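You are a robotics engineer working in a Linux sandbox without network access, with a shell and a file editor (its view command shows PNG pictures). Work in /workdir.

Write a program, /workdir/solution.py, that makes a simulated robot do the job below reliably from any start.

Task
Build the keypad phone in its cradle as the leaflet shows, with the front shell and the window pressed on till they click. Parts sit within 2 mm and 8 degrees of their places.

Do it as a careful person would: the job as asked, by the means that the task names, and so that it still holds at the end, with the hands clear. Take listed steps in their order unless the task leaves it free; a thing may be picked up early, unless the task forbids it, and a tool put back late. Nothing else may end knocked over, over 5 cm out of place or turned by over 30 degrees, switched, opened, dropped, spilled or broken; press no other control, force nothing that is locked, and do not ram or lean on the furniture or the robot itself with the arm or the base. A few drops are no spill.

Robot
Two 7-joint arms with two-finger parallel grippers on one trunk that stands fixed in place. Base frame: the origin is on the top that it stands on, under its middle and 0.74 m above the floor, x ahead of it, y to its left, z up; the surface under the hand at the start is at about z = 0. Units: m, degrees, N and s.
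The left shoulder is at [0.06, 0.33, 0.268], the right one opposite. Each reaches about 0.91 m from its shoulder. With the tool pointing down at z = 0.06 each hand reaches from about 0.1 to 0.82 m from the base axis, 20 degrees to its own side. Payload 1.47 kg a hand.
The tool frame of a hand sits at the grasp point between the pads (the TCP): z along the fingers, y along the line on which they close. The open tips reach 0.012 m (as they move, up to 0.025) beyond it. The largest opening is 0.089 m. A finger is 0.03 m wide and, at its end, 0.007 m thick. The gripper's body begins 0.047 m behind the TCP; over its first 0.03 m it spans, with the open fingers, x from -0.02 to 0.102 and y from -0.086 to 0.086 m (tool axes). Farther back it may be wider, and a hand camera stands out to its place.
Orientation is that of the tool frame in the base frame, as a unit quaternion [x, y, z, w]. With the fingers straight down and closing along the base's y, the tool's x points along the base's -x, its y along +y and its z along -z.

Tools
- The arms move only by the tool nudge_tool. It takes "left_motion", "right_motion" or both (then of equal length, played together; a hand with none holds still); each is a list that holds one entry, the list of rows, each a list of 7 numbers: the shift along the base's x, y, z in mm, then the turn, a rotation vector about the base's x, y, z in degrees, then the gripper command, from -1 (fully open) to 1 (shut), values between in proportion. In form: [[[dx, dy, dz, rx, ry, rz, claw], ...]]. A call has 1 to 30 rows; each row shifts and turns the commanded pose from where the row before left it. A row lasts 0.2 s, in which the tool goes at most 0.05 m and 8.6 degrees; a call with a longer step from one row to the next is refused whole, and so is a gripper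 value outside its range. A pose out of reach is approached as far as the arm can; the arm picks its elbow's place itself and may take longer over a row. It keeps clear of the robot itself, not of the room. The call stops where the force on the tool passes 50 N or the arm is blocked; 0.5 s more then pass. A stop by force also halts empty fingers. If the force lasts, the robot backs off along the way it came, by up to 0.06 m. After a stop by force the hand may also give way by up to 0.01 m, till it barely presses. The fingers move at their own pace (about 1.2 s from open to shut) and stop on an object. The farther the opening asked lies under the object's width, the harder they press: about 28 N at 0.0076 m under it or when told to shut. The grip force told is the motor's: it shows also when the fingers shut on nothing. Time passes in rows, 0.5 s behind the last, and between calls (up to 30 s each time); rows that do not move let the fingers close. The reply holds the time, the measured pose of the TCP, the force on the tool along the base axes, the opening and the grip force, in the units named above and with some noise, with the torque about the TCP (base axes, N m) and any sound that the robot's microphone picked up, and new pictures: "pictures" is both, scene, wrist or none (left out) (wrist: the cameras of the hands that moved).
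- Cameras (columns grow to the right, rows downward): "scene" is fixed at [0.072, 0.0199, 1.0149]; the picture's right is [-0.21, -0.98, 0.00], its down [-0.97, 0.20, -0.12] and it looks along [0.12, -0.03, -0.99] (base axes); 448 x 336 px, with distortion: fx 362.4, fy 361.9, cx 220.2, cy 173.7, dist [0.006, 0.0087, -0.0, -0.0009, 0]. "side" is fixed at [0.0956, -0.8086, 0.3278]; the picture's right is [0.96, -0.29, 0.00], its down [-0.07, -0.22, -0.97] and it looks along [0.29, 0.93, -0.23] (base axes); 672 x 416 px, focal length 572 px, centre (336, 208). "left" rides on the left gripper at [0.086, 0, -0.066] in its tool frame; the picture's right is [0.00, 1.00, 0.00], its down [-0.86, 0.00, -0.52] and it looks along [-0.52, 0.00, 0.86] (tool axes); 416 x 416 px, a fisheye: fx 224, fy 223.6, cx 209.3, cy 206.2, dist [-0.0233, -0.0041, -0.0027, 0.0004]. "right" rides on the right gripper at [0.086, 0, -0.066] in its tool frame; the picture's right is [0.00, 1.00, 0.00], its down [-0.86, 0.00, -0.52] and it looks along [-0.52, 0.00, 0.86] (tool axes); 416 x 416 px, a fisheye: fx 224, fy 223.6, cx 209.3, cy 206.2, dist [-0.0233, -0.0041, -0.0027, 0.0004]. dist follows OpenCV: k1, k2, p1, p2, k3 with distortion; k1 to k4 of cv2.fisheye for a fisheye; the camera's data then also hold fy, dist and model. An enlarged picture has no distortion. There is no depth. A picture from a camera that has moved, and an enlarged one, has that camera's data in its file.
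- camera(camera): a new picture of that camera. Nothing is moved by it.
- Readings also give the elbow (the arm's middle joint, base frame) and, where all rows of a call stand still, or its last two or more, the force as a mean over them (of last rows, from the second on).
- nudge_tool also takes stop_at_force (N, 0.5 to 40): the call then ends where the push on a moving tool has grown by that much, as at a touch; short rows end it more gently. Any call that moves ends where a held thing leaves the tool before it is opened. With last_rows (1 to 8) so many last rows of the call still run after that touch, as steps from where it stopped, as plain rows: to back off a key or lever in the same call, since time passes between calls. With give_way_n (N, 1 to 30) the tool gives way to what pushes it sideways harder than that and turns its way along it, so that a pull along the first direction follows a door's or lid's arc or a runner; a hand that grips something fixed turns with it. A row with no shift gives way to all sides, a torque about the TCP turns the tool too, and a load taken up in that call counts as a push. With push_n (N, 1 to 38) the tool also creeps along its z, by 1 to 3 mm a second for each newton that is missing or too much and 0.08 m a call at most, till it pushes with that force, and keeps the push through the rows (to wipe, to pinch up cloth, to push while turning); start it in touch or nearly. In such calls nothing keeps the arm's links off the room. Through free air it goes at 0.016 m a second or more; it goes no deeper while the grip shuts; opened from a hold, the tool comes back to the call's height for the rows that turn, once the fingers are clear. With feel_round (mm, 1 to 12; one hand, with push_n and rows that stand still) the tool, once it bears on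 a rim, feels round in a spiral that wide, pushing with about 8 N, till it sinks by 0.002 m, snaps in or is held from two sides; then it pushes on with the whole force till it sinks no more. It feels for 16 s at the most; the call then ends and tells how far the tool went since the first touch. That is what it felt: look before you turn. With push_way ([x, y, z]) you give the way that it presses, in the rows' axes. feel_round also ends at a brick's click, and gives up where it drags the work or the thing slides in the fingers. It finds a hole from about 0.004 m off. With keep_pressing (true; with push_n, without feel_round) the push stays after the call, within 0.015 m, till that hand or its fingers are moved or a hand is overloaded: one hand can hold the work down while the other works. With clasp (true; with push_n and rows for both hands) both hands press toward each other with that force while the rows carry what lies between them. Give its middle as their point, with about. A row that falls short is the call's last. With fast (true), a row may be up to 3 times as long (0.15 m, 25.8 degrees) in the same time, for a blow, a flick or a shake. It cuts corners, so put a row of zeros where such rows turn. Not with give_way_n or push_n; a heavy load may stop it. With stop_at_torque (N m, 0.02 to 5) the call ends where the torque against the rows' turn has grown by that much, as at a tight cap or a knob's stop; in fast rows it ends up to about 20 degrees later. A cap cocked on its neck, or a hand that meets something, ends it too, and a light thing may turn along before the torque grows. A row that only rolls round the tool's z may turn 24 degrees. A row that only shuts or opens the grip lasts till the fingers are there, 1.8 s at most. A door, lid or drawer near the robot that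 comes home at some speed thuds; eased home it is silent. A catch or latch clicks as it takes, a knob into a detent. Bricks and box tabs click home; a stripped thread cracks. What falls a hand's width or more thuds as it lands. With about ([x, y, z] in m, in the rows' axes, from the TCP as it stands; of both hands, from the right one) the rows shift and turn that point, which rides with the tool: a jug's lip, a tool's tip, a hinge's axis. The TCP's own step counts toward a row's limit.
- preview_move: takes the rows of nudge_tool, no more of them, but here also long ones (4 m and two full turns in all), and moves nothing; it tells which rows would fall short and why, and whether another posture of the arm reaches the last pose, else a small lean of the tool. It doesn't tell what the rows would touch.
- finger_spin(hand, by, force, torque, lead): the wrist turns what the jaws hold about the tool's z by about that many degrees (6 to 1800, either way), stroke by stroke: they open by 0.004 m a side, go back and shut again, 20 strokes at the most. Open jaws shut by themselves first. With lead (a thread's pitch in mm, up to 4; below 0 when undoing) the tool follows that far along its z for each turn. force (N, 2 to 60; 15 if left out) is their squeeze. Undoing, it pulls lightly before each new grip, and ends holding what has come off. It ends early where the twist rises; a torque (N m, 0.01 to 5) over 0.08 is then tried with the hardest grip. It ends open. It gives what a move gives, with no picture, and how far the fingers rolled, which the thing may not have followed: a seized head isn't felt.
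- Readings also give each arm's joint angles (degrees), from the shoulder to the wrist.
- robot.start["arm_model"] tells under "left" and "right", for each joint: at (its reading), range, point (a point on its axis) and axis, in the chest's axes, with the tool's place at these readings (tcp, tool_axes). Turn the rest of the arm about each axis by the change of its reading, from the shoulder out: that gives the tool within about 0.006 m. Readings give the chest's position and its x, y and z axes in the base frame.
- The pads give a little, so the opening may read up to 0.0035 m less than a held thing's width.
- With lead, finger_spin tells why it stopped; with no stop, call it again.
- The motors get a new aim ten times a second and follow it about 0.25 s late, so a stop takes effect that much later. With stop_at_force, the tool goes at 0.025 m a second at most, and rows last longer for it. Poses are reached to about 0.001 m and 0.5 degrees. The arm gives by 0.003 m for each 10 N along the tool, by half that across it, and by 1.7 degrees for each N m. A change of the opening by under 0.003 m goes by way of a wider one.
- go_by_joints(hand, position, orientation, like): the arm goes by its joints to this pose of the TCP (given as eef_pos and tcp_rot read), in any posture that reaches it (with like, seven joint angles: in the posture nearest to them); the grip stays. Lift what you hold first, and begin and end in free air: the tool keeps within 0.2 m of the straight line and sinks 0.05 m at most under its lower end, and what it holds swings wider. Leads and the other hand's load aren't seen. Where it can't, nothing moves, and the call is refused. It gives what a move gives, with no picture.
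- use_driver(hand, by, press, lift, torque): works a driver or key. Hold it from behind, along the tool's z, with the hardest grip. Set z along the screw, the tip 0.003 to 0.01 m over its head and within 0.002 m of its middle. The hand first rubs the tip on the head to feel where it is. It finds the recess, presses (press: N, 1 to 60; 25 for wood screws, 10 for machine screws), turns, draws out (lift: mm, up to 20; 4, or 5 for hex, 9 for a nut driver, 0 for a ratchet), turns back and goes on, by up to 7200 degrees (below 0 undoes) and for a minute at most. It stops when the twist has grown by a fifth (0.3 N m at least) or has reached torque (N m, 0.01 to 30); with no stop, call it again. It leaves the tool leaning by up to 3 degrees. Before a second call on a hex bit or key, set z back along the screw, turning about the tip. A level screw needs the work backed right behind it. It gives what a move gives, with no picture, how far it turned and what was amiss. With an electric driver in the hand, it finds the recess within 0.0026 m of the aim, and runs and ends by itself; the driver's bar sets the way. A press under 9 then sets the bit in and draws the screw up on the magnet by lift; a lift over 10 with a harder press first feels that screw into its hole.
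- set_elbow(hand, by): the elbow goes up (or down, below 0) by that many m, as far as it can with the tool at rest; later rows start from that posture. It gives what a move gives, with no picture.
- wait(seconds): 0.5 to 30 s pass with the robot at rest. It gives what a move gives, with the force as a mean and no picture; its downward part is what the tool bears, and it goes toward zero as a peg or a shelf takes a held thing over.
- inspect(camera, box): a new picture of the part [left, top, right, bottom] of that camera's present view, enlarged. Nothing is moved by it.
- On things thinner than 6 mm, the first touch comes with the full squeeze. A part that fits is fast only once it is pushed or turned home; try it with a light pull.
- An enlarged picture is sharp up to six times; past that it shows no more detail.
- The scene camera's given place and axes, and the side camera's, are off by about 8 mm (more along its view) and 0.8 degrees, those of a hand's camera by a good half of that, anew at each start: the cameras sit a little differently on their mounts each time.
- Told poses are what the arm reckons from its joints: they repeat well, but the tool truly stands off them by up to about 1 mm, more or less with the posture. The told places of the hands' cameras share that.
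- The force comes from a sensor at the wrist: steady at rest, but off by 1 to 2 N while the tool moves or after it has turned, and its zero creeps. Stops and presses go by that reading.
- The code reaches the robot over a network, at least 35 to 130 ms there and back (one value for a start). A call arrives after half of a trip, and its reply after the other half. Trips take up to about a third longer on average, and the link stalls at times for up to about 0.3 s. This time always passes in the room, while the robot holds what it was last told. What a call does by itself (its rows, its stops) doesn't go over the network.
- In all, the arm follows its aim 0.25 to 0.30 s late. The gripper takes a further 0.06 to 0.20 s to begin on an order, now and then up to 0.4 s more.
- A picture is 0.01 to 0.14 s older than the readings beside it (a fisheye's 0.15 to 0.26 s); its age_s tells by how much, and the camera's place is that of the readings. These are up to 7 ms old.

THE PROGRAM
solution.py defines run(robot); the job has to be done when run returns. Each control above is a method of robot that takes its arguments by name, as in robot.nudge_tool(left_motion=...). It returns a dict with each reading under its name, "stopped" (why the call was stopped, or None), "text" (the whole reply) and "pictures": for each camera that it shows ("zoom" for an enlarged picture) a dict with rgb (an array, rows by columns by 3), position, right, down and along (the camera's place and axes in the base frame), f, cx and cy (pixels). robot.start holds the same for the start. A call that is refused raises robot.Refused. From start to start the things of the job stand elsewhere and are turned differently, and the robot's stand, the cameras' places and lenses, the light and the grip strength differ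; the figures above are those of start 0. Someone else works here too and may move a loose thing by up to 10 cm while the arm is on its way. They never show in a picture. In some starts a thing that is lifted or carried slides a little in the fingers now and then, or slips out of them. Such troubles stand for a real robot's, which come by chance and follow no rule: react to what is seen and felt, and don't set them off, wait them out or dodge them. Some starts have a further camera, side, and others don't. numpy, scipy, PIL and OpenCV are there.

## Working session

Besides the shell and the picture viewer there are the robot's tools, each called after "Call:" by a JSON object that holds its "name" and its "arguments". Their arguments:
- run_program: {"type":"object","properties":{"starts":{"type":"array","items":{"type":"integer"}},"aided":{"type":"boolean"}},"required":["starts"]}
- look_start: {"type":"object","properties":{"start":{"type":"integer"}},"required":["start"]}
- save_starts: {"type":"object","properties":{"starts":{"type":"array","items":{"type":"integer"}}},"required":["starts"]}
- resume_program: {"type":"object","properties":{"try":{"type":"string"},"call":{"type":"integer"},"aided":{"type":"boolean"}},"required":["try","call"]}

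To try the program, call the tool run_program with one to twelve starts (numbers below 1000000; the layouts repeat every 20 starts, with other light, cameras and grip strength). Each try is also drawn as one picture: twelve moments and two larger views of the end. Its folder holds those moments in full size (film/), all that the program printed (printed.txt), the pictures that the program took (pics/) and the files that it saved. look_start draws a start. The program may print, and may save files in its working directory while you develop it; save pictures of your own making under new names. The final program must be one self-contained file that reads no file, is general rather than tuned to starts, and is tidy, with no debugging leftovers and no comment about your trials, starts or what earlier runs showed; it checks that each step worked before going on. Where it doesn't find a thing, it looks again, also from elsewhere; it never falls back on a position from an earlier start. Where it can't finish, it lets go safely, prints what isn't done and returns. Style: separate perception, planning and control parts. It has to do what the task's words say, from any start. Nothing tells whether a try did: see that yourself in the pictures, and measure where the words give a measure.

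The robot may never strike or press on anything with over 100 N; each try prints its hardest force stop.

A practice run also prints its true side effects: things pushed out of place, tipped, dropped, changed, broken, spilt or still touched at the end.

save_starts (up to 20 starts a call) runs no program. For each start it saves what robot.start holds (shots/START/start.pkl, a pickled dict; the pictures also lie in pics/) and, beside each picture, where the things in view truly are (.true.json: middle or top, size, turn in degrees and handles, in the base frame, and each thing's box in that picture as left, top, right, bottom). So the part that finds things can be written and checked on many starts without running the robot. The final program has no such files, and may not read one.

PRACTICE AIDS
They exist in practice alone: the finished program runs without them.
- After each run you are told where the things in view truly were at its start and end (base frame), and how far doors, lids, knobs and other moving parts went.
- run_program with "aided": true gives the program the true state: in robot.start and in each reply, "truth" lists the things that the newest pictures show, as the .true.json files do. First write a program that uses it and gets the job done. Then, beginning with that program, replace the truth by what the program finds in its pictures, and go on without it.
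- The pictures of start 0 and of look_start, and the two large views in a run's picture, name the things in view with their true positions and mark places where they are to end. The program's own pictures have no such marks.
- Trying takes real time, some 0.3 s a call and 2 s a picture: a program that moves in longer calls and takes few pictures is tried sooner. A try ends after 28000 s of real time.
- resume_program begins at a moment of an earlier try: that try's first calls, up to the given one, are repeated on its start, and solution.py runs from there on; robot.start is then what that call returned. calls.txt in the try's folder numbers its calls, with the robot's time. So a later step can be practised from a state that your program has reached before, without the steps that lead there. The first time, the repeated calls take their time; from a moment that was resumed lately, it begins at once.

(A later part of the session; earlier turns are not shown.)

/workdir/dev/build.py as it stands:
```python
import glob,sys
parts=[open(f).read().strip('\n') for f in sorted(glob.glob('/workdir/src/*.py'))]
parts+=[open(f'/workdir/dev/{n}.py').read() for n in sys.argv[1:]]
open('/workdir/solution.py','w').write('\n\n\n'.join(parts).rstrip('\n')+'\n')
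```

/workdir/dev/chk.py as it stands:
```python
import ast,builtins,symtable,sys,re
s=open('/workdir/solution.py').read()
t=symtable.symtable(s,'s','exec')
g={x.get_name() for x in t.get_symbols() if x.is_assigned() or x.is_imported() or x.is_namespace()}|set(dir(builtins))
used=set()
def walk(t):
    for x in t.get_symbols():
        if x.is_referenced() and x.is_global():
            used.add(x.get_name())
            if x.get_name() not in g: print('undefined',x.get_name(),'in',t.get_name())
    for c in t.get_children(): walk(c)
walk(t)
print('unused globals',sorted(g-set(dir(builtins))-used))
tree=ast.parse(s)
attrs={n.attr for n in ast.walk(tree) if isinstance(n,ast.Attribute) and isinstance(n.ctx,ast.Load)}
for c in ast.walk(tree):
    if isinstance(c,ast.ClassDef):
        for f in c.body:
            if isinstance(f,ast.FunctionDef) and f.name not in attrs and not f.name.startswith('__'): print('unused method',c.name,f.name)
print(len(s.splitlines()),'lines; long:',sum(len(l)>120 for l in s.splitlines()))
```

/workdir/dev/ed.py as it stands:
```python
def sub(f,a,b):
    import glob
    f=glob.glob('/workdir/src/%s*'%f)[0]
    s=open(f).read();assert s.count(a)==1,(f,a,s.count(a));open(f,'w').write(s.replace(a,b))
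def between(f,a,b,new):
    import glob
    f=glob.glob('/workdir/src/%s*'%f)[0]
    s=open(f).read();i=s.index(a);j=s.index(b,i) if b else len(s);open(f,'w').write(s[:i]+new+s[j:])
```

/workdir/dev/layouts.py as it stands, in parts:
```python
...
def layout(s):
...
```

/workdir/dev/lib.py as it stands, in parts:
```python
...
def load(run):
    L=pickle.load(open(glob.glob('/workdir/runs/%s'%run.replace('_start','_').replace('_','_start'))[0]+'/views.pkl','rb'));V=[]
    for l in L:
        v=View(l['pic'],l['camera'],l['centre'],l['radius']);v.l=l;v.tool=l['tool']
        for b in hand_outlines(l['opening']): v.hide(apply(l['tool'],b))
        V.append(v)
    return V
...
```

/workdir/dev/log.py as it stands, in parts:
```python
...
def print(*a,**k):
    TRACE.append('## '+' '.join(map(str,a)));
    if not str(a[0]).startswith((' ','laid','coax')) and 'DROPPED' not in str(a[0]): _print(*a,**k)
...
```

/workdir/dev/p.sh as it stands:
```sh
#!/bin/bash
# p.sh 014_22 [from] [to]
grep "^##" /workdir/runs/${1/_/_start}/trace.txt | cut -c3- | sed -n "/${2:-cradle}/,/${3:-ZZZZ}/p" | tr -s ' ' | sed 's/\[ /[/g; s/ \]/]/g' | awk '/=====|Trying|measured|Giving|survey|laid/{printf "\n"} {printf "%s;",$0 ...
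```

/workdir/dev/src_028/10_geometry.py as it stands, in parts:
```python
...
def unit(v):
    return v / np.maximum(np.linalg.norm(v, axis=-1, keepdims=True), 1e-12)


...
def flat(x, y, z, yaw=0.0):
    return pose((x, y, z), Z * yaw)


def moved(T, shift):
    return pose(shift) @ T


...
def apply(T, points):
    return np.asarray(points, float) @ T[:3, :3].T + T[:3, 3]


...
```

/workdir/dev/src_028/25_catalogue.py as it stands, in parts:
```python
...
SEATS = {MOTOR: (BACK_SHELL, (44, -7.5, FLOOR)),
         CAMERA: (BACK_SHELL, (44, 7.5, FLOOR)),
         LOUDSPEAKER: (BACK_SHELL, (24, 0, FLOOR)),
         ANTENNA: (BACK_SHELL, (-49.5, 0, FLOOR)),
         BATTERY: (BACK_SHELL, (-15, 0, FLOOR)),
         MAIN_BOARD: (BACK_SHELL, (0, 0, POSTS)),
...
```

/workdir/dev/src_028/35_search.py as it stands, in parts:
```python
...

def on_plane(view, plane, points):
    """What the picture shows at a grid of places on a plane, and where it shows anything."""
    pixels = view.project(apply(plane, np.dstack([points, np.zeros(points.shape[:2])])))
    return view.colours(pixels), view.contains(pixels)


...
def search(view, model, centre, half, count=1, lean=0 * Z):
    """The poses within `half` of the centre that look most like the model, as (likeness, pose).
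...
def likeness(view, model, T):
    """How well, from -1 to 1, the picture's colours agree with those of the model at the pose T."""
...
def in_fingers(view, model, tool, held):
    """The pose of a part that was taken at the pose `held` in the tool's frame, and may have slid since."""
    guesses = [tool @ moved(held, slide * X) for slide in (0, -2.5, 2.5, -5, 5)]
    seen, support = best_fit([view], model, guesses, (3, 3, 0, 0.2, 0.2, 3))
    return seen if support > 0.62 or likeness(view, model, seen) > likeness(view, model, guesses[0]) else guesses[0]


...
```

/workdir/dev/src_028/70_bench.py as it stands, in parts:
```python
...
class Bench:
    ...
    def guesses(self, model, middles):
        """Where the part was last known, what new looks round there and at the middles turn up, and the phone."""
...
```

```bash
cd /workdir; cat > dev/bias.py <<'E'
exec(open('/workdir/dev/lib.py').read())
import re,collections
M={m.name:m for m in SEATS};R=collections.defaultdict(list)
for d in sorted(sum((glob.glob('/workdir/runs/%s_start*'%a) for a in sys.argv[1:]),[])):
    try: lines=open(d+'/trace.txt').read().split('\n');L=pickle.load(open(d+'/views.pkl','rb'))
    except: continue
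    s=int(d.split('start')[1])%20;c=np.array(layout(s)['back shell']['centre'])*1000
    pos=lambda l:np.array(re.search(r'pos \[([^\]]*)\]',l)[1].split(),float)
    for i,l in enumerate(lines):
        g=re.match(r'## +===== ([a-z ]+) t=',l)
        if g: m=M[g[1]]
        g=re.match(r'## +v(\d+) in hand (\S+) \[([^\]]*)\] TRUE (\S+),(\S+),(\S+) y\S+ t(\S+) exp \[([^\]]*)\]',l)
        if not g: continue
        v=np.array(g[3].split(),float);t=np.array([g[4],g[5],g[6]],float);e=np.array(g[8].split(),float)
        if np.linalg.norm(t-e)>4: continue
        tool=L[int(g[1])]['tool'];ask=None;rel=None;ok=None;ss=None
        for k in lines[i:]:
            if 'slipped' in k or 'laid' in k: break
            q=re.match(r'## +v\d+ seat \S+ \[([^\]]*)\]',k)
            if q and ss is None: ss=np.array(q[1].split(),float)[:2]
            if 'PRESSED' in k: ok=float(k.split()[2])<0.75;break
            if k.startswith('##'): continue
            a=float(re.search(r'open \S+/(\S+)',k)[1])
            if ask is None: ask=a
            if a>ask+3 and rel is None: rel=pos(k)
        if rel is None: continue
        base,pl=SEATS[m];seat=apply(flat(*c,-90),pl)
        err=(t+rel-tool[:3,3]-seat)[:2];ax=unit(tool[:2,0]);ay=unit(tool[:2,1])
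        R[m.name].append([*err,err@ax,err@ay,v[0] if float(g[2])>.62 else np.nan,ss@ax,(t-e)[2],ax[0],ax[1],ok is False])
for n,r in R.items():
    r=np.array(r);print(n[:8].ljust(8),len(r),'base',r[:,:2].mean(0),r[:,:2].std(0),'tool',r[:,2:4].mean(0),r[:,2:4].std(0),'sx %.2f seat %.2f dz %.2f'%tuple(np.nanmean(r[:,4:7],0)),'ax',r[:,7:9].mean(0),'fails',r[r[:,9]>0][:,2:4].round(1).tolist())
a=np.vstack([np.array(r) for n,r in R.items()]);a=a[~np.isnan(a[:,4])&(abs(a[:,4])<1.1)]
print(np.linalg.lstsq(np.c_[np.ones(len(a)),a[:,4],a[:,5]],a[:,2],rcond=None)[0],a[:,2].std())
E
python3 dev/bias.py 019 026 028
```

```text
vibratio 36 base [-0.04  0.44] [0.47 0.7 ] tool [0.61 0.06] [0.56 0.47] sx -0.36 seat -0.07 dz 0.14 ax [0.   0.44] fails []
camera m 39 base [ 0.61 -0.01] [0.56 0.38] tool [0.59 0.07] [0.56 0.4 ] sx -0.19 seat -0.02 dz -0.04 ax [0.95 0.05] fails [[1.0, 0.5], [1.0, 0.1], [2.0, 0.1], [0.9, 0.4], [1.5, 0.1]]
loudspea 35 base [ 0.02 -0.02] [0.35 0.54] tool [ 0.23 -0.04] [0.48 0.35] sx -0.13 seat -0.17 dz -0.09 ax [0.   0.37] fails []
antenna  32 base [-0.29 -0.17] [0.53 0.48] tool [ 0.42 -0.12] [0.43 0.49] sx -0.26 seat -0.01 dz 0.09 ax [-0.87  0.  ] fails [[1.0, -0.6], [0.6, 0.1]]
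battery  31 base [-0.01 -0.11] [0.45 0.55] tool [-0.11 -0.01] [0.55 0.45] sx 0.04 seat -0.16 dz -0.31 ax [0.   0.81] fails []
main boa 31 base [0.25 0.14] [0.37 0.53] tool [0.14 0.24] [0.53 0.37] sx -0.03 seat 0.02 dz 0.36 ax [0. 1.] fails []
earpiece 31 base [-0.05  0.26] [0.61 0.58] tool [0.2  0.21] [0.6  0.58] sx -0.11 seat -0.18 dz 0.10 ax [-0.84  0.1 ] fails [[-0.8, -0.4]]
display  31 base [ 0.15 -0.  ] [0.38 0.74] tool [-0.05  0.2 ] [0.74 0.36] sx -0.12 seat -0.05 dz -0.21 ax [0.   0.81] fails []
key mat  34 base [ 0.18 -0.02] [0.63 0.7 ] tool [0.04 0.  ] [0.68 0.67] sx -0.11 seat -0.04 dz -0.22 ax [0.06 0.65] fails [[-1.0, -0.3], [-0.5, -1.1], [-0.2, 1.0]]
front sh 33 base [  3.59 -13.51] [13.87 54.73] tool [-13.48   3.56] [54.71 13.96] sx -0.30 seat 0.08 dz 0.59 ax [0.   0.88] fails []
display  31 base [-0.18 -0.49] [0.42 0.56] tool [-0.49 -0.18] [0.56 0.42] sx -0.09 seat -0.26 dz -0.20 ax [0.01 1.  ] fails [[-1.4, -0.8]]
[-1.32  3.55 -9.99] 17.327741976003978
```

```bash
cd /workdir; cat > /tmp/e.py <<'E'
exec(open('/workdir/dev/ed.py').read())
sub('35','''    return seen if support > 0.62 or likeness(view, model, seen) > likeness(view, model, guesses[0]) else guesses[0]
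''','''    if support > 0.62 or likeness(view, model, seen) > likeness(view, model, guesses[0]):
        return moved(seen, model.is_small * CLOSE_VIEW_BIAS * tool[:3, 0])
    return guesses[0]
''')
sub('35','''def on_plane(view''','''CLOSE_VIEW_BIAS = 0.45          # how much too far off a small part looks between the fingers


def on_plane(view''')
E
python3 /tmp/e.py; python3 dev/build.py log; python3 dev/chk.py
```

```text
unused globals ['GOLD', 'GREEN', 'PINS']
2123 lines; long: 15
```

Call:
{"name": "run_program", "arguments": {"starts": [102,104,105,107,110,111,113,115,116,117,118,121], "aided": true}}

```text
start 102: the program ran to its end; ended at 1600 s after 1146 calls; force stops 1, the hardest at 50 N; side effects: none; picture: runs/029_start102/film.png
truly, at the start (base frame, m): antenna block middle [0.212, 0.087, 0.003], turned 8.0 degrees; loudspeaker middle [0.415, 0.213, 0.003], turned 120.0 degrees; camera module middle [0.311, 0.231, 0.003], turned -140.0 degrees; vibration motor middle [0.348, 0.01, 0.003], turned -134.0 degrees; grey battery middle [0.219, 0.152, 0.003], turned 95.0 degrees; main board middle [0.292, 0.37, 0.013], turned -78.0 degrees; key mat middle [0.258, -0.193, 0.015], turned -65.0 degrees; small display middle [0.222, -0.116, 0.014], turned -65.0 degrees; earpiece middle [0.233, 0.04, 0.002], turned 60.0 degrees; front shell middle [0.355, -0.105, 0.011], turned -65.0 degrees; display window middle [0.282, -0.094, 0.013], turned -65.0 degrees; leaflet middle [0.559, 0.106, 0.133], turned -85.0 degrees; parts board middle [0.245, 0.36, 0.006], turned -78.0 degrees; parts board middle [0.297, -0.131, 0.006], turned -65.0 degrees; back shell middle [0.293, 0.12, 0.018], turned -90.0 degrees; connector bracket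 middle [0.365, -0.349, 0.007], turned -90.0 degrees
truly, at the end (base frame, m): antenna block middle [0.293, 0.169, 0.016], turned -90.0 degrees; loudspeaker middle [0.294, 0.096, 0.016], turned 90.0 degrees; camera module middle [0.301, 0.076, 0.016], turned 90.0 degrees; vibration motor middle [0.286, 0.076, 0.016], turned -90.0 degrees; grey battery middle [0.293, 0.134, 0.016], turned -90.0 degrees; main board middle [0.293, 0.119, 0.021], turned -89.0 degrees; key mat middle [0.258, -0.193, 0.015], turned -65.0 degrees; small display middle [0.193, 0.1, 0.002], turned -90.0 degrees; earpiece middle [0.283, 0.085, 0.023], turned 103.0 degrees; front shell middle [0.355, -0.105, 0.011], turned -65.0 degrees; display window middle [0.282, -0.094, 0.013], turned -65.0 degrees
Trying again: the camera module slipped out of the fingers.
Trying again: the earpiece slipped out of the fingers.
Trying again: the display slipped out of the fingers.
Trying again: the display does not sit in its seat.
Trying again: the display does not sit in its seat.
Trying again: the display does not sit in its seat.
Trying again: the display does not sit in its seat.
Trying again: the display does not sit in its seat.
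Trying again: the display does not sit in its seat.
Trying again: the display does not sit in its seat.
Trying again: the display does not sit in its seat.
Trying again: the display lies beside its seat.
Trying again: the display does not sit in its seat.
Trying again: the display does not sit in its seat.
Trying again: the display does not sit in its seat.
Giving up: the display would not go in.
Not done: display, key mat, front shell, display window.
real 2439

start 104: the program ran to its end; ended at 2290 s after 1681 calls; force stops 0; side effects: none; picture: runs/029_start104/film.png
truly, at the start (base frame, m): antenna block middle [0.061, 0.129, 0.003], turned 145.0 degrees; loudspeaker middle [0.2, 0.303, 0.003], turned -45.0 degrees; camera module middle [0.213, 0.193, 0.003], turned 42.0 degrees; vibration motor middle [0.249, 0.349, 0.003], turned -50.0 degrees; grey battery middle [0.331, 0.245, 0.008], turned 98.0 degrees; main board middle [0.432, 0.241, 0.013], turned -91.0 degrees; key mat middle [0.294, -0.24, 0.015], turned -100.0 degrees; small display middle [0.309, -0.156, 0.014], turned -100.0 degrees; front shell middle [0.424, -0.223, 0.011], turned -100.0 degrees; display window middle [0.371, -0.172, 0.013], turned -100.0 degrees; parts board middle [0.384, 0.242, 0.006], turned -91.0 degrees; leaflet middle [0.593, 0.01, 0.133], turned -91.0 degrees; back shell middle [0.293, 0.02, 0.018], turned -90.0 degrees; parts board middle [0.362, -0.211, 0.006], turned -100.0 degrees
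truly, at the end (base frame, m): antenna block middle [0.293, 0.069, 0.016], turned -90.0 degrees; loudspeaker middle [0.293, -0.004, 0.016], turned -91.0 degrees; camera module middle [0.3, -0.024, 0.016], turned 90.0 degrees; vibration motor middle [0.285, -0.024, 0.016], turned 90.0 degrees; grey battery middle [0.294, 0.035, 0.016], turned -90.0 degrees; main board middle [0.294, 0.02, 0.021], turned -90.0 degrees; key mat middle [0.294, 0.045, 0.024], turned -91.0 degrees; small display middle [0.294, -0.001, 0.023], turned -91.0 degrees; front shell middle [0.293, 0.02, 0.022], turned -90.0 degrees; display window middle [0.293, -0.002, 0.028], turned -90.0 degrees
Trying again: the camera module slipped out of the fingers.
Trying again: the front shell slipped out of the fingers.
Trying again: the fingers did not get hold of the front shell.
Trying again: the front shell slipped out of the fingers.
Trying again: something is in the fingers' way beside the front shell.
Trying again: the display window slipped out of the fingers.
Trying again: the display window has not clicked.
Trying again: the display window has not clicked.
Trying again: the display window has not clicked.
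Trying again: the display window slipped out of the fingers.
Trying again: the display window has not clicked.
Trying again: the display window has not clicked.
Trying again: the display window lies beside its seat.
Trying again: the display window has not clicked.
Trying again: the display window does not sit in its seat.
Trying again: the display window has not clicked.
Trying again: the display window has not clicked.
Trying again: the display window does not sit in its seat.
Trying again: the display window does not sit in its seat.
Giving up: the display window would not go in.
Not done: display window.
real 3454

start 105: the program ran to its end; ended at 848 s after 659 calls; force stops 0; side effects: none; picture: runs/029_start105/film.png
truly, at the start (base frame, m): antenna block middle [0.252, 0.237, 0.008], turned 3.0 degrees; loudspeaker middle [0.298, 0.182, 0.007], turned -154.0 degrees; camera module middle [0.195, 0.271, 0.008], turned -169.0 degrees; vibration motor middle [0.143, 0.05, 0.003], turned 168.0 degrees; grey battery middle [0.379, -0.018, 0.003], turned -160.0 degrees; main board middle [0.316, 0.287, 0.013], turned -64.0 degrees; key mat middle [0.304, -0.297, 0.015], turned -58.0 degrees; small display middle [0.259, -0.225, 0.014], turned -58.0 degrees; earpiece middle [0.153, 0.021, 0.002], turned -67.0 degrees; front shell middle [0.389, -0.197, 0.011], turned -58.0 degrees; display window middle [0.316, -0.195, 0.013], turned -58.0 degrees; parts board middle [0.335, -0.23, 0.006], turned -58.0 degrees; back shell middle [0.293, 0.02, 0.018], turned -90.0 degrees; parts board middle [0.272, 0.266, 0.006], turned -64.0 degrees; leaflet middle [0.611, -0.035, 0.133], turned -83.0 degrees; connector bracket middle [0.365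, -0.449, 0.007], turned -90.0 degrees
truly, at the end (base frame, m): antenna block middle [0.293, 0.07, 0.016], turned -91.0 degrees; loudspeaker middle [0.293, -0.004, 0.016], turned 89.0 degrees; camera module middle [0.301, -0.024, 0.016], turned -86.0 degrees; vibration motor middle [0.286, -0.024, 0.016], turned -90.0 degrees; grey battery middle [0.294, 0.035, 0.016], turned -90.0 degrees; main board middle [0.294, 0.021, 0.021], turned -90.0 degrees; key mat middle [0.294, 0.046, 0.024], turned -90.0 degrees; small display middle [0.293, -0.001, 0.023], turned -91.0 degrees; earpiece middle [0.294, -0.028, 0.023], turned -91.0 degrees; front shell middle [0.293, 0.02, 0.022], turned -90.0 degrees; display window middle [0.293, -0.002, 0.028], turned 90.0 degrees
Trying again: the camera module slipped out of the fingers.
The phone is built.
real 1551

start 107: the simulator could not run this start; take another

start 110: the program ran to its end; ended at 881 s after 603 calls; force stops 0; side effects: none; picture: runs/029_start110/film.png
truly, at the start (base frame, m): antenna block middle [0.461, 0.199, 0.003], turned 1.0 degrees; loudspeaker middle [0.112, 0.098, 0.003], turned -54.0 degrees; camera module middle [0.41, -0.036, 0.003], turned 19.0 degrees; vibration motor middle [0.416, 0.075, 0.003], turned -123.0 degrees; grey battery middle [0.149, 0.223, 0.003], turned 131.0 degrees; main board middle [0.381, 0.212, 0.013], turned -82.0 degrees; key mat middle [0.13, -0.188, 0.015], turned -105.0 degrees; small display middle [0.151, -0.106, 0.014], turned -105.0 degrees; earpiece middle [0.297, -0.342, 0.002], turned 126.0 degrees; front shell middle [0.261, -0.181, 0.011], turned -105.0 degrees; display window middle [0.212, -0.127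, 0.013], turned -105.0 degrees; connector bracket middle [0.365, -0.449, 0.007], turned -90.0 degrees; leaflet middle [0.6, 0.114, 0.133], turned -93.0 degrees; back shell middle [0.293, 0.02, 0.018], turned -90.0 degrees; parts board middle [0.334, 0.206, 0.006], turned -82.0 degrees; new battery middle [0.365, -0.517, 0.014], turned -90.0 degrees
truly, at the end (base frame, m): antenna block middle [0.293, 0.069, 0.016], turned -90.0 degrees; loudspeaker middle [0.293, -0.004, 0.016], turned 89.0 degrees; grey battery middle [0.293, 0.035, 0.016], turned -90.0 degrees; main board middle [0.294, 0.02, 0.021], turned -90.0 degrees; key mat middle [0.293, 0.045, 0.024], turned -91.0 degrees; small display middle [0.294, -0.001, 0.023], turned -90.0 degrees; earpiece middle [0.294, -0.029, 0.023], turned -90.0 degrees; front shell middle [0.293, 0.02, 0.022], turned -90.0 degrees; display window middle [0.293, -0.002, 0.028], turned 91.0 degrees
Trying again: the fingers did not meet the vibration motor.
The phone is built.
real 1541

start 111: the program ran to its end; ended at 858 s after 611 calls; force stops 0; side effects: none; picture: runs/029_start111/film.png
truly, at the start (base frame, m): antenna block middle [0.099, 0.022, 0.003], turned -28.0 degrees; loudspeaker middle [0.12, 0.082, 0.003], turned 147.0 degrees; camera module middle [0.188, -0.121, 0.003], turned -64.0 degrees; vibration motor middle [0.294, 0.101, 0.008], turned -151.0 degrees; grey battery middle [0.353, -0.068, 0.003], turned 171.0 degrees; main board middle [0.325, 0.171, 0.013], turned -67.0 degrees; key mat middle [0.224, -0.352, 0.015], turned -89.0 degrees; small display middle [0.222, -0.267, 0.014], turned -89.0 degrees; earpiece middle [0.102, -0.197, 0.002], turned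 117.0 degrees; front shell middle [0.355, -0.286, 0.011], turned 95.0 degrees; display window middle [0.286, -0.27, 0.013], turned -89.0 degrees; leaflet middle [0.526, -0.104, 0.133], turned -93.0 degrees; connector bracket middle [0.315, -0.549, 0.007], turned -90.0 degrees; parts board middle [0.285, -0.31, 0.006], turned -89.0 degrees; new battery middle [0.315, -0.616, 0.014], turned -90.0 degrees; new screen middle [0.231, -0.615, 0.012], turned -90.0 degrees
truly, at the end (base frame, m): antenna block middle [0.243, -0.031, 0.016], turned -90.0 degrees; loudspeaker middle [0.243, -0.104, 0.016], turned -91.0 degrees; camera module middle [0.251, -0.124, 0.016], turned -90.0 degrees; vibration motor middle [0.235, -0.124, 0.016], turned 90.0 degrees; grey battery middle [0.243, -0.064, 0.016], turned -90.0 degrees; main board middle [0.243, -0.08, 0.021], turned -90.0 degrees; key mat middle [0.244, -0.055, 0.024], turned -90.0 degrees; small display middle [0.244, -0.102, 0.023], turned -90.0 degrees; earpiece middle [0.243, -0.128, 0.023], turned -90.0 degrees; front shell middle [0.243, -0.08, 0.022], turned -90.0 degrees; display window middle [0.243, -0.102, 0.028], turned 90.0 degrees
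The phone is built.
real 1437

start 113: the program ran to its end; ended at 1014 s after 697 calls; force stops 0; side effects: none; picture: runs/029_start113/film.png
truly, at the start (base frame, m): antenna block middle [0.19, 0.337, 0.003], turned -53.0 degrees; loudspeaker middle [0.148, -0.034, 0.003], turned 173.0 degrees; camera module middle [0.156, 0.253, 0.003], turned 77.0 degrees; vibration motor middle [0.377, -0.025, 0.003], turned -18.0 degrees; grey battery middle [0.43, 0.306, 0.008], turned 42.0 degrees; main board middle [0.407, 0.225, 0.013], turned -95.0 degrees; key mat middle [0.247, -0.222, 0.015], turned -107.0 degrees; small display middle [0.271, -0.14, 0.014], turned -107.0 degrees; earpiece middle [0.094, -0.139, 0.002], turned 166.0 degrees; front shell middle [0.378, -0.219, 0.011], turned -107.0 degrees; display window middle [0.331, -0.163, 0.013], turned -107.0 degrees; parts board middle [0.359, 0.229, 0.006], turned -95.0 degrees; leaflet middle [0.609, 0.084, 0.133], turned -97.0 degrees; parts board middle [0.318, -0.201, 0.006], turned -107.0 degrees; back shell middle [0.293, 0.02, 0.018], turned -90.0 degrees
truly, at the end (base frame, m): antenna block middle [0.293, 0.069, 0.016], turned 90.0 degrees; loudspeaker middle [0.293, -0.005, 0.016], turned -90.0 degrees; camera module middle [0.301, -0.025, 0.016], turned 90.0 degrees; vibration motor middle [0.286, -0.025, 0.016], turned 91.0 degrees; grey battery middle [0.293, 0.035, 0.016], turned -90.0 degrees; main board middle [0.293, 0.019, 0.021], turned -90.0 degrees; key mat middle [0.293, 0.044, 0.024], turned -90.0 degrees; small display middle [0.293, -0.002, 0.023], turned -90.0 degrees; front shell middle [0.293, 0.02, 0.022], turned -90.0 degrees; display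 window middle [0.293, -0.002, 0.028], turned 90.0 degrees
Trying again: the loudspeaker slipped out of the fingers.
Trying again: the battery slipped out of the fingers.
Trying again: the earpiece slipped out of the fingers.
Trying again: the display slipped out of the fingers.
Trying again: the fingers did not meet the display.
The phone is built.
real 1659

start 115: the program ran to its end; ended at 1068 s after 747 calls; force stops 0; side effects: none; picture: runs/029_start115/film.png
truly, at the start (base frame, m): antenna block middle [0.143, 0.147, 0.003], turned 153.0 degrees; loudspeaker middle [0.35, 0.169, 0.008], turned -45.0 degrees; vibration motor middle [0.407, 0.167, 0.008], turned -111.0 degrees; grey battery middle [0.124, 0.084, 0.003], turned 170.0 degrees; main board middle [0.373, 0.103, 0.013], turned -90.0 degrees; key mat middle [0.249, -0.318, 0.015], turned -82.0 degrees; small display middle [0.237, -0.234, 0.014], turned -82.0 degrees; earpiece middle [0.294, -0.428, 0.002], turned 60.0 degrees; front shell middle [0.367, -0.26, 0.011], turned -82.0 degrees; display window middle [0.301, -0.23, 0.013], turned -82.0 degrees; leaflet middle [0.545, -0.093, 0.133], turned -88.0 degrees; parts board middle [0.325, 0.103, 0.006], turned -90.0 degrees; parts board middle [0.305, -0.27, 0.006], turned -82.0 degrees; back shell middle [0.293, -0.08, 0.018], turned -90.0 degrees; connector bracket middle [0.365, -0.549, 0.007], turned -90.0 degrees; new battery middle [0.365, -0.617, 0.014], turned -90.0 degrees
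truly, at the end (base frame, m): antenna block middle [0.293, -0.031, 0.016], turned -90.0 degrees; loudspeaker middle [0.293, -0.104, 0.016], turned -90.0 degrees; vibration motor middle [0.285, -0.124, 0.016], turned -89.0 degrees; grey battery middle [0.293, -0.065, 0.016], turned -90.0 degrees; main board middle [0.293, -0.081, 0.021], turned -90.0 degrees; key mat middle [0.293, -0.055, 0.024], turned -90.0 degrees; small display middle [0.293, -0.102, 0.023], turned -90.0 degrees; earpiece middle [0.293, -0.129, 0.023], turned -90.0 degrees; front shell middle [0.293, -0.08, 0.022], turned -90.0 degrees; display window middle [0.293, -0.102, 0.028], turned 90.0 degrees
Trying again: the key mat does not sit in its seat.
Trying again: the key mat does not sit in its seat.
Trying again: the key mat does not sit in its seat.
Trying again: the display window is not where it was expected.
The phone is built.
real 1878

start 116: the program ran to its end; ended at 1136 s after 800 calls; force stops 0; side effects: none; picture: runs/029_start116/film.png
truly, at the start (base frame, m): antenna block middle [0.176, 0.133, 0.003], turned -171.0 degrees; loudspeaker middle [0.299, 0.28, 0.003], turned -29.0 degrees; camera module middle [0.366, -0.153, 0.003], turned 17.0 degrees; grey battery middle [0.379, 0.008, 0.003], turned 9.0 degrees; main board middle [0.34, 0.17, 0.013], turned -86.0 degrees; key mat middle [0.176, -0.299, 0.015], turned -90.0 degrees; small display middle [0.176, -0.214, 0.014], turned -90.0 degrees; earpiece middle [0.409, -0.25, 0.002], turned -177.0 degrees; front shell middle [0.301, -0.259, 0.011], turned -90.0 degrees; display window middle [0.24, -0.219, 0.013], turned -90.0 degrees; leaflet middle [0.557, 0.001, 0.133], turned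 -84.0 degrees; back shell middle [0.243, -0.03, 0.018], turned -90.0 degrees; connector bracket middle [0.315, -0.499, 0.007], turned -90.0 degrees; parts board middle [0.292, 0.167, 0.006], turned -86.0 degrees; new battery middle [0.315, -0.566, 0.014], turned -90.0 degrees; parts board middle [0.273, -0.565, 0.006], turned -90.0 degrees
truly, at the end (base frame, m): antenna block middle [0.242, 0.02, 0.016], turned 90.0 degrees; loudspeaker middle [0.243, -0.054, 0.016], turned 90.0 degrees; camera module middle [0.25, -0.074, 0.016], turned 180.0 degrees; grey battery middle [0.243, -0.015, 0.016], turned -90.0 degrees; main board middle [0.242, -0.03, 0.021], turned -90.0 degrees; key mat middle [0.243, -0.005, 0.024], turned -90.0 degrees; small display middle [0.242, -0.051, 0.023], turned -90.0 degrees; earpiece middle [0.242, -0.078, 0.023], turned 90.0 degrees; front shell middle [0.243, -0.03, 0.022], turned -90.0 degrees; display window middle [0.243, -0.052, 0.028], turned 90.0 degrees
Trying again: the vibration motor slipped out of the fingers.
The phone is built.
real 1908

start 117: the program ran to its end; ended at 951 s after 665 calls; force stops 0; side effects: none; picture: runs/029_start117/film.png
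truly, at the start (base frame, m): antenna block middle [0.169, 0.527, 0.003], turned -56.0 degrees; loudspeaker middle [0.426, 0.463, 0.007], turned -180.0 degrees; camera module middle [0.339, 0.396, 0.003], turned -89.0 degrees; vibration motor middle [0.227, 0.373, 0.003], turned -177.0 degrees; grey battery middle [0.363, 0.621, 0.006], turned 48.0 degrees; main board middle [0.385, 0.517, 0.013], turned -89.0 degrees; key mat middle [0.192, 0.046, 0.015], turned -65.0 degrees; small display middle [0.157, 0.123, 0.014], turned -65.0 degrees; front shell middle [0.29, 0.134, 0.011], turned -65.0 degrees; display window middle [0.217, 0.145, 0.013], turned -65.0 degrees; parts board middle [0.232, 0.108, 0.006], turned -65.0 degrees; connector bracket middle [0.365, -0.149, 0.007], turned -90.0 degrees; new battery middle [0.365, -0.217, 0.014], turned -90.0 degrees; leaflet middle [0.582, 0.34, 0.133], turned -94.0 degrees; parts board middle [0.323, -0.215, 0.006], turned -90.0 degrees; new screen middle [0.281, -0.215, 0.012], turned -90.0 degrees
truly, at the end (base frame, m): antenna block middle [0.293, 0.369, 0.016], turned -90.0 degrees; loudspeaker middle [0.294, 0.296, 0.016], turned 89.0 degrees; vibration motor middle [0.286, 0.276, 0.016], turned 90.0 degrees; grey battery middle [0.294, 0.335, 0.016], turned -90.0 degrees; main board middle [0.293, 0.321, 0.021], turned -90.0 degrees; key mat middle [0.293, 0.346, 0.024], turned -90.0 degrees; small display middle [0.293, 0.299, 0.023], turned -90.0 degrees; earpiece middle [0.293, 0.272, 0.023], turned -90.0 degrees; front shell middle [0.293, 0.32, 0.022], turned -90.0 degrees; display window middle [0.293, 0.298, 0.028], turned 90.0 degrees
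Trying again: something is in the fingers' way beside the loudspeaker.
The phone is built.
real 1651

start 118: the program ran to its end; ended at 1390 s after 978 calls; force stops 0; side effects: none; picture: runs/029_start118/film.png
truly, at the start (base frame, m): loudspeaker middle [0.221, 0.096, 0.003], turned 63.0 degrees; grey battery middle [0.377, -0.016, 0.003], turned -116.0 degrees; main board middle [0.278, 0.24, 0.013], turned -100.0 degrees; key mat middle [0.193, -0.26, 0.015], turned -88.0 degrees; small display middle [0.191, -0.175, 0.014], turned -88.0 degrees; front shell middle [0.317, -0.217, 0.011], turned -88.0 degrees; display window middle [0.255, -0.178, 0.013], turned -88.0 degrees; leaflet middle [0.58, 0.122, 0.133], turned -93.0 degrees; parts board middle [0.231, 0.249, 0.006], turned -100.0 degrees; parts board middle [0.254, -0.218, 0.006], turned -88.0 degrees; back shell middle [0.293, 0.02, 0.018], turned -90.0 degrees
truly, at the end (base frame, m): loudspeaker middle [0.293, -0.004, 0.016], turned -91.0 degrees; grey battery middle [0.293, 0.035, 0.016], turned -90.0 degrees; main board middle [0.293, 0.02, 0.021], turned -90.0 degrees; key mat middle [0.294, 0.045, 0.024], turned -90.0 degrees; small display middle [0.293, -0.001, 0.023], turned -90.0 degrees; front shell middle [0.293, 0.02, 0.022], turned -90.0 degrees; display window middle [0.293, -0.002, 0.028], turned 90.0 degrees
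The phone is built.
real 2330

start 121: the program ran to its end; ended at 867 s after 602 calls; force stops 0; side effects: none; picture: runs/029_start121/film.png
truly, at the start (base frame, m): antenna block middle [0.277, 0.154, 0.008], turned -112.0 degrees; loudspeaker middle [0.303, -0.171, 0.003], turned 43.0 degrees; camera module middle [0.389, -0.054, 0.003], turned 100.0 degrees; vibration motor middle [0.32, 0.148, 0.008], turned -41.0 degrees; grey battery middle [0.188, 0.224, 0.003], turned 58.0 degrees; main board middle [0.389, 0.13, 0.013], turned -95.0 degrees; key mat middle [0.341, -0.337, 0.015], turned -97.0 degrees; small display middle [0.352, -0.253, 0.014], turned -97.0 degrees; earpiece middle [0.292, 0.003, 0.002], turned -114.0 degrees; front shell middle [0.47, -0.313, 0.011], turned -97.0 degrees; display window middle [0.414, -0.266, 0.013], turned -97.0 degrees; leaflet middle [0.55, 0.04, 0.133], turned -91.0 degrees; parts board middle [0.341, 0.134, 0.006], turned -95.0 degrees; parts board middle [0.408, -0.306, 0.006], turned -97.0 degrees; back shell middle [0.293, -0.08, 0.018], turned -90.0 degrees; connector bracket middle [0.365, -0.549, 0.007], turned -90.0 degrees
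truly, at the end (base frame, m): antenna block middle [0.293, -0.03, 0.016], turned 90.0 degrees; loudspeaker middle [0.293, -0.104, 0.016], turned -91.0 degrees; camera module middle [0.301, -0.124, 0.016], turned -90.0 degrees; vibration motor middle [0.286, -0.124, 0.016], turned 90.0 degrees; grey battery middle [0.293, -0.065, 0.016], turned -90.0 degrees; main board middle [0.293, -0.079, 0.021], turned -90.0 degrees; key mat middle [0.293, -0.054, 0.024], turned -90.0 degrees; small display middle [0.294, -0.101, 0.023], turned -90.0 degrees; earpiece middle [0.294, -0.128, 0.023], turned 90.0 degrees; front shell middle [0.293, -0.08, 0.022], turned -90.0 degrees; display window middle [0.293, -0.102, 0.028], turned 89.0 degrees
The phone is built.
real 1498
```

```bash
cd /workdir; ls -la runs/029_start107 2>&1 | head; W=520 dev/p.sh 029_102 "= ear" | grep -v "^ Trying" | head -16
```

```text
total 228
drwxr-xr-x   4 agent agent   4096 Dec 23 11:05 .
drwxr-xr-x 126 agent agent   4096 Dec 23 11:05 ..
drwxr-xr-x   2 agent agent  65536 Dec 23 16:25 .link
drwxr-xr-x   2 agent agent  36864 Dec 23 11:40 pics
-rw-r--r--   1 agent agent    173 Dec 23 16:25 printed.txt
-rw-r--r--   1 agent agent 108014 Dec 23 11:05 solution.py

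 ===== earpiece t=607 real 1208;
 v113 measured earpiece left 0.80 [233.1 39. 0.] y59.9 t0.0 TRUE 233,40,2 y60 t0; plan left cost 2.3 w6 bite 3.7 drop 1.8 off 0 tilt 0 0 ; touch 0.4; v114 confirm 1.00 [-0.7 -0. -0.1]; settle False 3 [-0.4 -0. 0.1]; grip 6.1 4N ; ! the earpiece slipped out of the fingers;
 v116 measured earpiece left 0.90 [242.2 42.4 0.] y31.0 t0.0 TRUE 242,44,2 y31 t0; plan left cost 4.7 w14 bite 3.7 drop 3.5 off -4 tilt 0 0 ; touch 0.4; v117 confirm 1.00 [0.7 0.9 0.2]; settle False 1 [0. 0.2 0.2]; grip 14.1 12N ; v118 in hand 0.75 [-0.3 0.2 0. -0. 0.3 0.7] TRUE 293,71,39 y-91 t0 exp [294. 69.8 39.3]; v119 seat 0.36 [0.1 0.5 -0.1]; settle False 4 [0.1 0.3 -0.5]; v120 confirm 0.41 [-0.5 0. -3.2]; touch 0.6; touch -0.6; v121 seat 0.53 [-0.1 -0.5 0.1]; v122 confirm 0.71 [0.3 0.3 -1.]; PRESSED -0.57 0;
 ===== display t=719 real 1348;
 v124 measured display left 0.72 [222.3 -117.2 12.] y-65.5 t0.0 TRUE 222,-116,14 y-65 t0; plan left cost 2.3 w35 bite 4.2 drop 2.3 off 0 tilt 0 0 ; touch 0.9; v125 confirm 0.71 [-0.6 -0.3 0.1]; settle False 1 [0.5 -0.2 0.2]; grip 34.9 11N ; ! the display slipped out of the fingers;
 v127 measured display left 0.33 NONE near [293. 81. 8.] TRUE 293,32,10 y-90 t23;
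 v139 measured display left 0.73 [293.5 32.2 9.1] y-90.1 t23.3 TRUE 293,32,10 y-90 t23; plan left cost 10.9 w35 bite 4.2 drop 0.0 off 8 tilt 23 None ; v140 confirm 0.84 [0.4 -0.3 0.1]; feel False [-0.1 -0.3 0.5]; grip 34.9 11N ; feel True [-0.2 0. 4.9];
 laid down display;
 v142 measured display left 0.90 [194. 101.2 0.] y-90.6 t0.0 TRUE 193,102,2 y-90 t0; plan left cost 2.3 w35 bite 3.7 drop 1.8 off 0 tilt 0 0 ; touch 0.7; v143 confirm 0.90 [0.2 -0.2 0.]; settle False 1 [-0.4 0.3 0.3]; grip 34.9 12N ; v144 in hand 0.74 [0.1 0.1 -0. 0. -0.3 0.6] TRUE 294,98,39 y-91 t0 exp [294.1 96.8 40.3]; v145 seat 0.81 [-0.4 0.8 0.1]; feel True [-0. -0.2 1.9]; settle True 5 [-0.5 0.7 2.1]; feel True [-0. -0.6 1.7]; settle True 3 [-0.6 0.2 1.6]; settle False 8 [0.4 -0.3 0.5]; v146 confirm 0.45 [0.2
 v150 measured display left 0.93 [294.2 97.5 23.9] y-89.8 t7.1 TRUE 294,99,25 y-90 t7; coax display [-0.1 0.1 -2.5 7.1 0.2 -0.]; touch -0.7; v151 confirm 0.50 [-0.9 -1.9 -0.8]; touch 3.5; touch 3.4; v152 seat 0.61 [-0.3 -0.1 0.]; v153 confirm 0.50 [-1.2 -0.5 -0.7]; PRESSED 3.38 0; ! the display does not sit in its seat;
 v155 measured display left 0.90 [293.2 101.4 24.3] y-89.9 t5.0 TRUE 292,103,26 y-90 t5; coax display [0.6 -3.9 -3. 5. -0.1 0.1]; touch -0.8; v156 confirm 0.42 [-0.7 2.4 -1.2]; touch 3.6; touch 3.6; v157 seat 0.55 [0. -1. 0.1]; v158 confirm 0.41 [-0.2 -1.6 -0.6]; PRESSED 3.58 0; ! the display does not sit in its seat;
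 v160 measured display left 0.90 [294.2 94.8 24.2] y-89.1 t7.5 TRUE 294,96,25 y-89 t7; plan left cost 10.1 w35 bite 4.2 drop 0.0 off 0 tilt 8 None ; v161 confirm 0.86 [-0.1 0.1 -0.]; feel False [-0. -0.1 0.2]; grip 34.9 12N ; feel True [0.1 -0.3 4.7];
 laid down display;
 v163 measured display left 0.88 [193.6 97.5 0.] y-89.8 t0.0 TRUE 193,98,2 y-90 t0; plan left cost 2.3 w35 bite 3.7 drop 1.8 off 0 tilt 0 0 ; touch 0.7; v164 confirm 0.83 [0.3 -0.3 0.]; settle False 1 [-0.1 0.2 0.1]; grip 34.9 11N ; v165 in hand 0.81 [0.2 0.1 -0. 0.1 -0.4 0.1] TRUE 293,98,39 y-90 t0 exp [293.8 96.4 39.9]; v166 seat 0.81 [-0.2 0.1 -0.1]; settle False 6 [0. 0.2 -0.]; v167 confirm 0.41 [-0.6 0.4 -1.6]; touch 3.7; touch 3.5; v168 seat 0.70 [-0.1 -0.1 -0.]; v169 confirm 0.42 [-0.4 0.1 -1.3]; PRESSED 3.4
 v171 measured display left 0.92 [293.6 96.8 24.] y-89.9 t6.9 TRUE 293,98,25 y-90 t7; coax display [-0.1 -0.3 -2.6 6.9 0.1 0.1]; touch -0.8; v172 confirm 0.44 [-0.1 0.3 -1.4]; touch 3.5; touch 3.7; v173 seat 0.69 [0.2 0.3 0.1]; v174 confirm 0.45 [-0.2 0.4 -1.1]; PRESSED 3.68 0; ! the display does not sit in its seat;
```

```bash
cd /workdir; W=560 dev/p.sh 029_104 "= front" | grep -v "^ Trying" | head -22
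```

```text
 ===== front shell t=827 real 1474;
 v145 measured front shell right 0.89 [423.8 -222.9 5.] y-100.4 t0.0 TRUE 424,-223,11 y-100 t0; plan right cost 0.0 w47 bite 5.1 drop 0.0 off 0 tilt 0 0 ; touch -0.1; v146 confirm 0.88 [-0. -0.3 -0.]; settle False 1 [0.2 0.3 0.3]; grip 47.2 12N ; v147 in hand 0.77 [-0.2 -0.1 0. 0. 0. 0.] TRUE 293,20,41 y-90 t0 exp [293.2 19.8 39.8]; v148 seat 0.30 [0. 0. 0.]; heard snap; feel True [0.3 -0.1 5.3]; feel True [-0.2 -0.5 7.5]; feel True [-0.2 0.3 5.]; feel True [0.5 0.1 8.2]; feel True [0.3 0. 7.1]; feel True [0.4 0.4 11.1];
 laid down front shell;
 v150 measured front shell right 0.91 [424.4 -222.1 5.] y-100.8 t0.0 TRUE 424,-222,15 y-101 t0; plan right cost 0.0 w47 bite 5.1 drop 0.0 off 0 tilt 0 0 ; touch 3.6; v151 confirm 0.74 [-0.5 -1.1 -0.1]; settle False 1 [-0.3 -0.1 0.1]; grip 46.8 12N ; ! the front shell slipped out of the fingers;
 v152 measured front shell right 0.00 NONE near [293. 20. 8.] TRUE 383,-89,13 y-95 t3;
 v164 measured front shell right 0.73 [382.6 -89.5 7.8] y-94.9 t0.0 TRUE 383,-89,13 y-95 t3; plan right cost 0.0 w47 bite 5.1 drop 0.0 off 0 tilt 0 0 ; touch 1.6; v165 confirm 0.50 [-0.3 -1.1 0.4]; settle False 1 [-0.3 0.3 0.]; ! the fingers did not get hold of the front shell;
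 v167 measured front shell right 0.76 [387.4 -89.9 8.] y-96.6 t2.6 TRUE 387,-89,13 y-96 t3; plan right cost 11.8 w47 bite 5.1 drop 0.0 off 2 tilt 15 None ; v168 confirm 0.67 [-0. 0.2 0.]; feel False [0.5 0.3 0.1]; grip 48.4 20N ; ! the front shell slipped out of the fingers;
 v169 measured front shell right 0.00 NONE near [174. 120. 8.] TRUE 271,84,24 y110 t9;
 v181 measured front shell right 0.78 [271.5 82.4 19.] y109.9 t9.6 TRUE 271,84,24 y110 t9; plan right cost 10.1 w47 bite 5.1 drop 0.0 off 0 tilt 10 None ; v182 confirm 0.71 [-0.1 -0.3 0.1]; feel False [-0.1 0.4 -0.1]; grip 47.2 12N ; feel True [0.2 0.5 7.4];
 laid down front shell;
 v184 measured front shell right 0.77 [153.6 138.6 0.] y109.2 t0.0 TRUE 154,139,10 y109 t0; plan right cost 0.0 w47 bite 5.1 drop 0.0 off 0 tilt 0 0 ; feel True [-0. 0.7 1.5]; touch 4.3; v185 confirm 0.76 [0.7 0.1 0.1]; feel True [-0.1 0.6 3.5]; settle True 3 [0. -0.8 3.4]; ! something is in the fingers' way beside the front ;
 v187 measured front shell right 0.74 [154.8 139.1 0.] y109.1 t0.0 TRUE 155,140,10 y109 t0; plan right cost 0.0 w47 bite 5.1 drop 0.0 off 0 tilt 0 0 ; touch 4.3; v188 confirm 0.72 [0.1 0.4 0.]; feel True [-0.1 -0.2 3.3]; settle False 4 [-0.6 -0.2 0.1]; grip 46.8 12N ; v189 in hand 0.74 [-0.2 -0. -0. -0. 0.1 0.5] TRUE 293,20,41 y-91 t0 exp [293.4 20.3 40.1]; v190 seat 0.00 [0. 0. 0.]; feel True [0.2 0.1 2.3]; v191 confirm 0.78 [-0. -0.5 -0.1]; touch -0.2; v192 seat 0.00 [0. 0. 0.]; v193 confirm 0.76 [-0.3 -0.5 -0.1]; PRESSED -0.25 1; off [0.3 0.5 0.1]; do
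 ===== display window t=1150 real 1953;
 v195 measured display window right 0.27 NONE near [371. -173. 12.] TRUE 103,156,1 y-71 t180;
 v207 measured display window right 0.35 NONE near [284. -239. 4.] TRUE 103,156,1 y-71 t180;
 v209 measured display window right 0.30 NONE near [301. -152. 12.] TRUE 103,156,1 y-71 t180;
 v211 measured display window right 0.19 NONE near [367. -172. 0.] TRUE 103,156,1 y-71 t180;
 v223 measured display window right 0.94 [103.6 155.8 0.] y108.5 t0.0 TRUE 103,156,1 y-71 t180; plan right cost 14.2 w38 bite 2.0 drop 0.0 off -15 tilt 58 None ; v224 confirm 0.66 [-0.5 0.1 -0.1]; feel True [0.1 0.7 0.7]; grip 37.8 12N ; ! the display window slipped out of the fingers;
 v225 measured display window right 0.00 NONE near [107. 81. 8.] TRUE 91,140,1 y-62 t180;
 v237 measured display window right 0.97 [91.5 139.4 0.] y117.5 t0.0 TRUE 91,140,1 y-62 t180; plan right cost 14.2 w38 bite 2.0 drop 0.0 off -15 tilt 58 None ; v238 confirm 0.75 [-0.5 -0.3 -0.1]; feel False [0.6 -0.6 0.7]; grip 37.8 12N ; ! R; creep right [95.9 130. 62.1] y-62.7 t122.0 [290. -198. 73.] y0.0 t180.0; crept [0. -0. -0. 0. -0. -0. 0.]; feel True [0. 0.5 4.];
 laid down display window;
```

```bash
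cd /workdir; cat runs/029_start107/printed.txt; ls runs/029_start107/pics | wc -l; ls -la --time-style=full-iso runs/029_start107/pics | tail -5; ls -la --time-style=full-iso runs/029_start104/pics | tail -2;  ls -la --time-style=full-iso runs/029_start118/pics | tail -2; ps aux --sort=-%cpu | head -5 | cut -c1-200
```

```text
Trying again: the camera module slipped out of the fingers.
Trying again: the left arm cannot get past the robot itself.
Giving up: the camera module is nowhere to be seen.
818
-rw-r--r-- 1 agent agent 186522 1970-01-01 00:00:00.000000000 +0000 992_zoom.png
-rw-r--r-- 1 agent agent    204 1970-01-01 00:00:00.000000000 +0000 995_zoom.json
-rw-r--r-- 1 agent agent 189142 1970-01-01 00:00:00.000000000 +0000 995_zoom.png
-rw-r--r-- 1 agent agent    204 1970-01-01 00:00:00.000000000 +0000 998_zoom.json
-rw-r--r-- 1 agent agent 185286 1970-01-01 00:00:00.000000000 +0000 998_zoom.png
-rw-r--r-- 1 agent agent    199 1970-01-01 00:00:00.000000000 +0000 997_zoom.json
-rw-r--r-- 1 agent agent 193042 1970-01-01 00:00:00.000000000 +0000 997_zoom.png
-rw-r--r-- 1 agent agent    198 1970-01-01 00:00:00.000000000 +0000 997_zoom.json
-rw-r--r-- 1 agent agent 176062 1970-01-01 00:00:00.000000000 +0000 997_zoom.png
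USER       PID %CPU %MEM    VSZ   RSS TTY      STAT START   TIME COMMAND
root         1  0.4  0.3  66408 14396 ?        S<Ll 00:12   4:32 /process_api --firecracker-init --addr 0.0.0.0:2024 --max-ws-buffer-size 32768 --block-local-connections --log-vsock-port 5002 --contro
root     11133  0.1  0.0      0     0 ?        I    16:25   0:00 [kdamond.0]
root        15  0.0  0.0      0     0 ?        I    00:12   0:09 [rcu_preempt]
```

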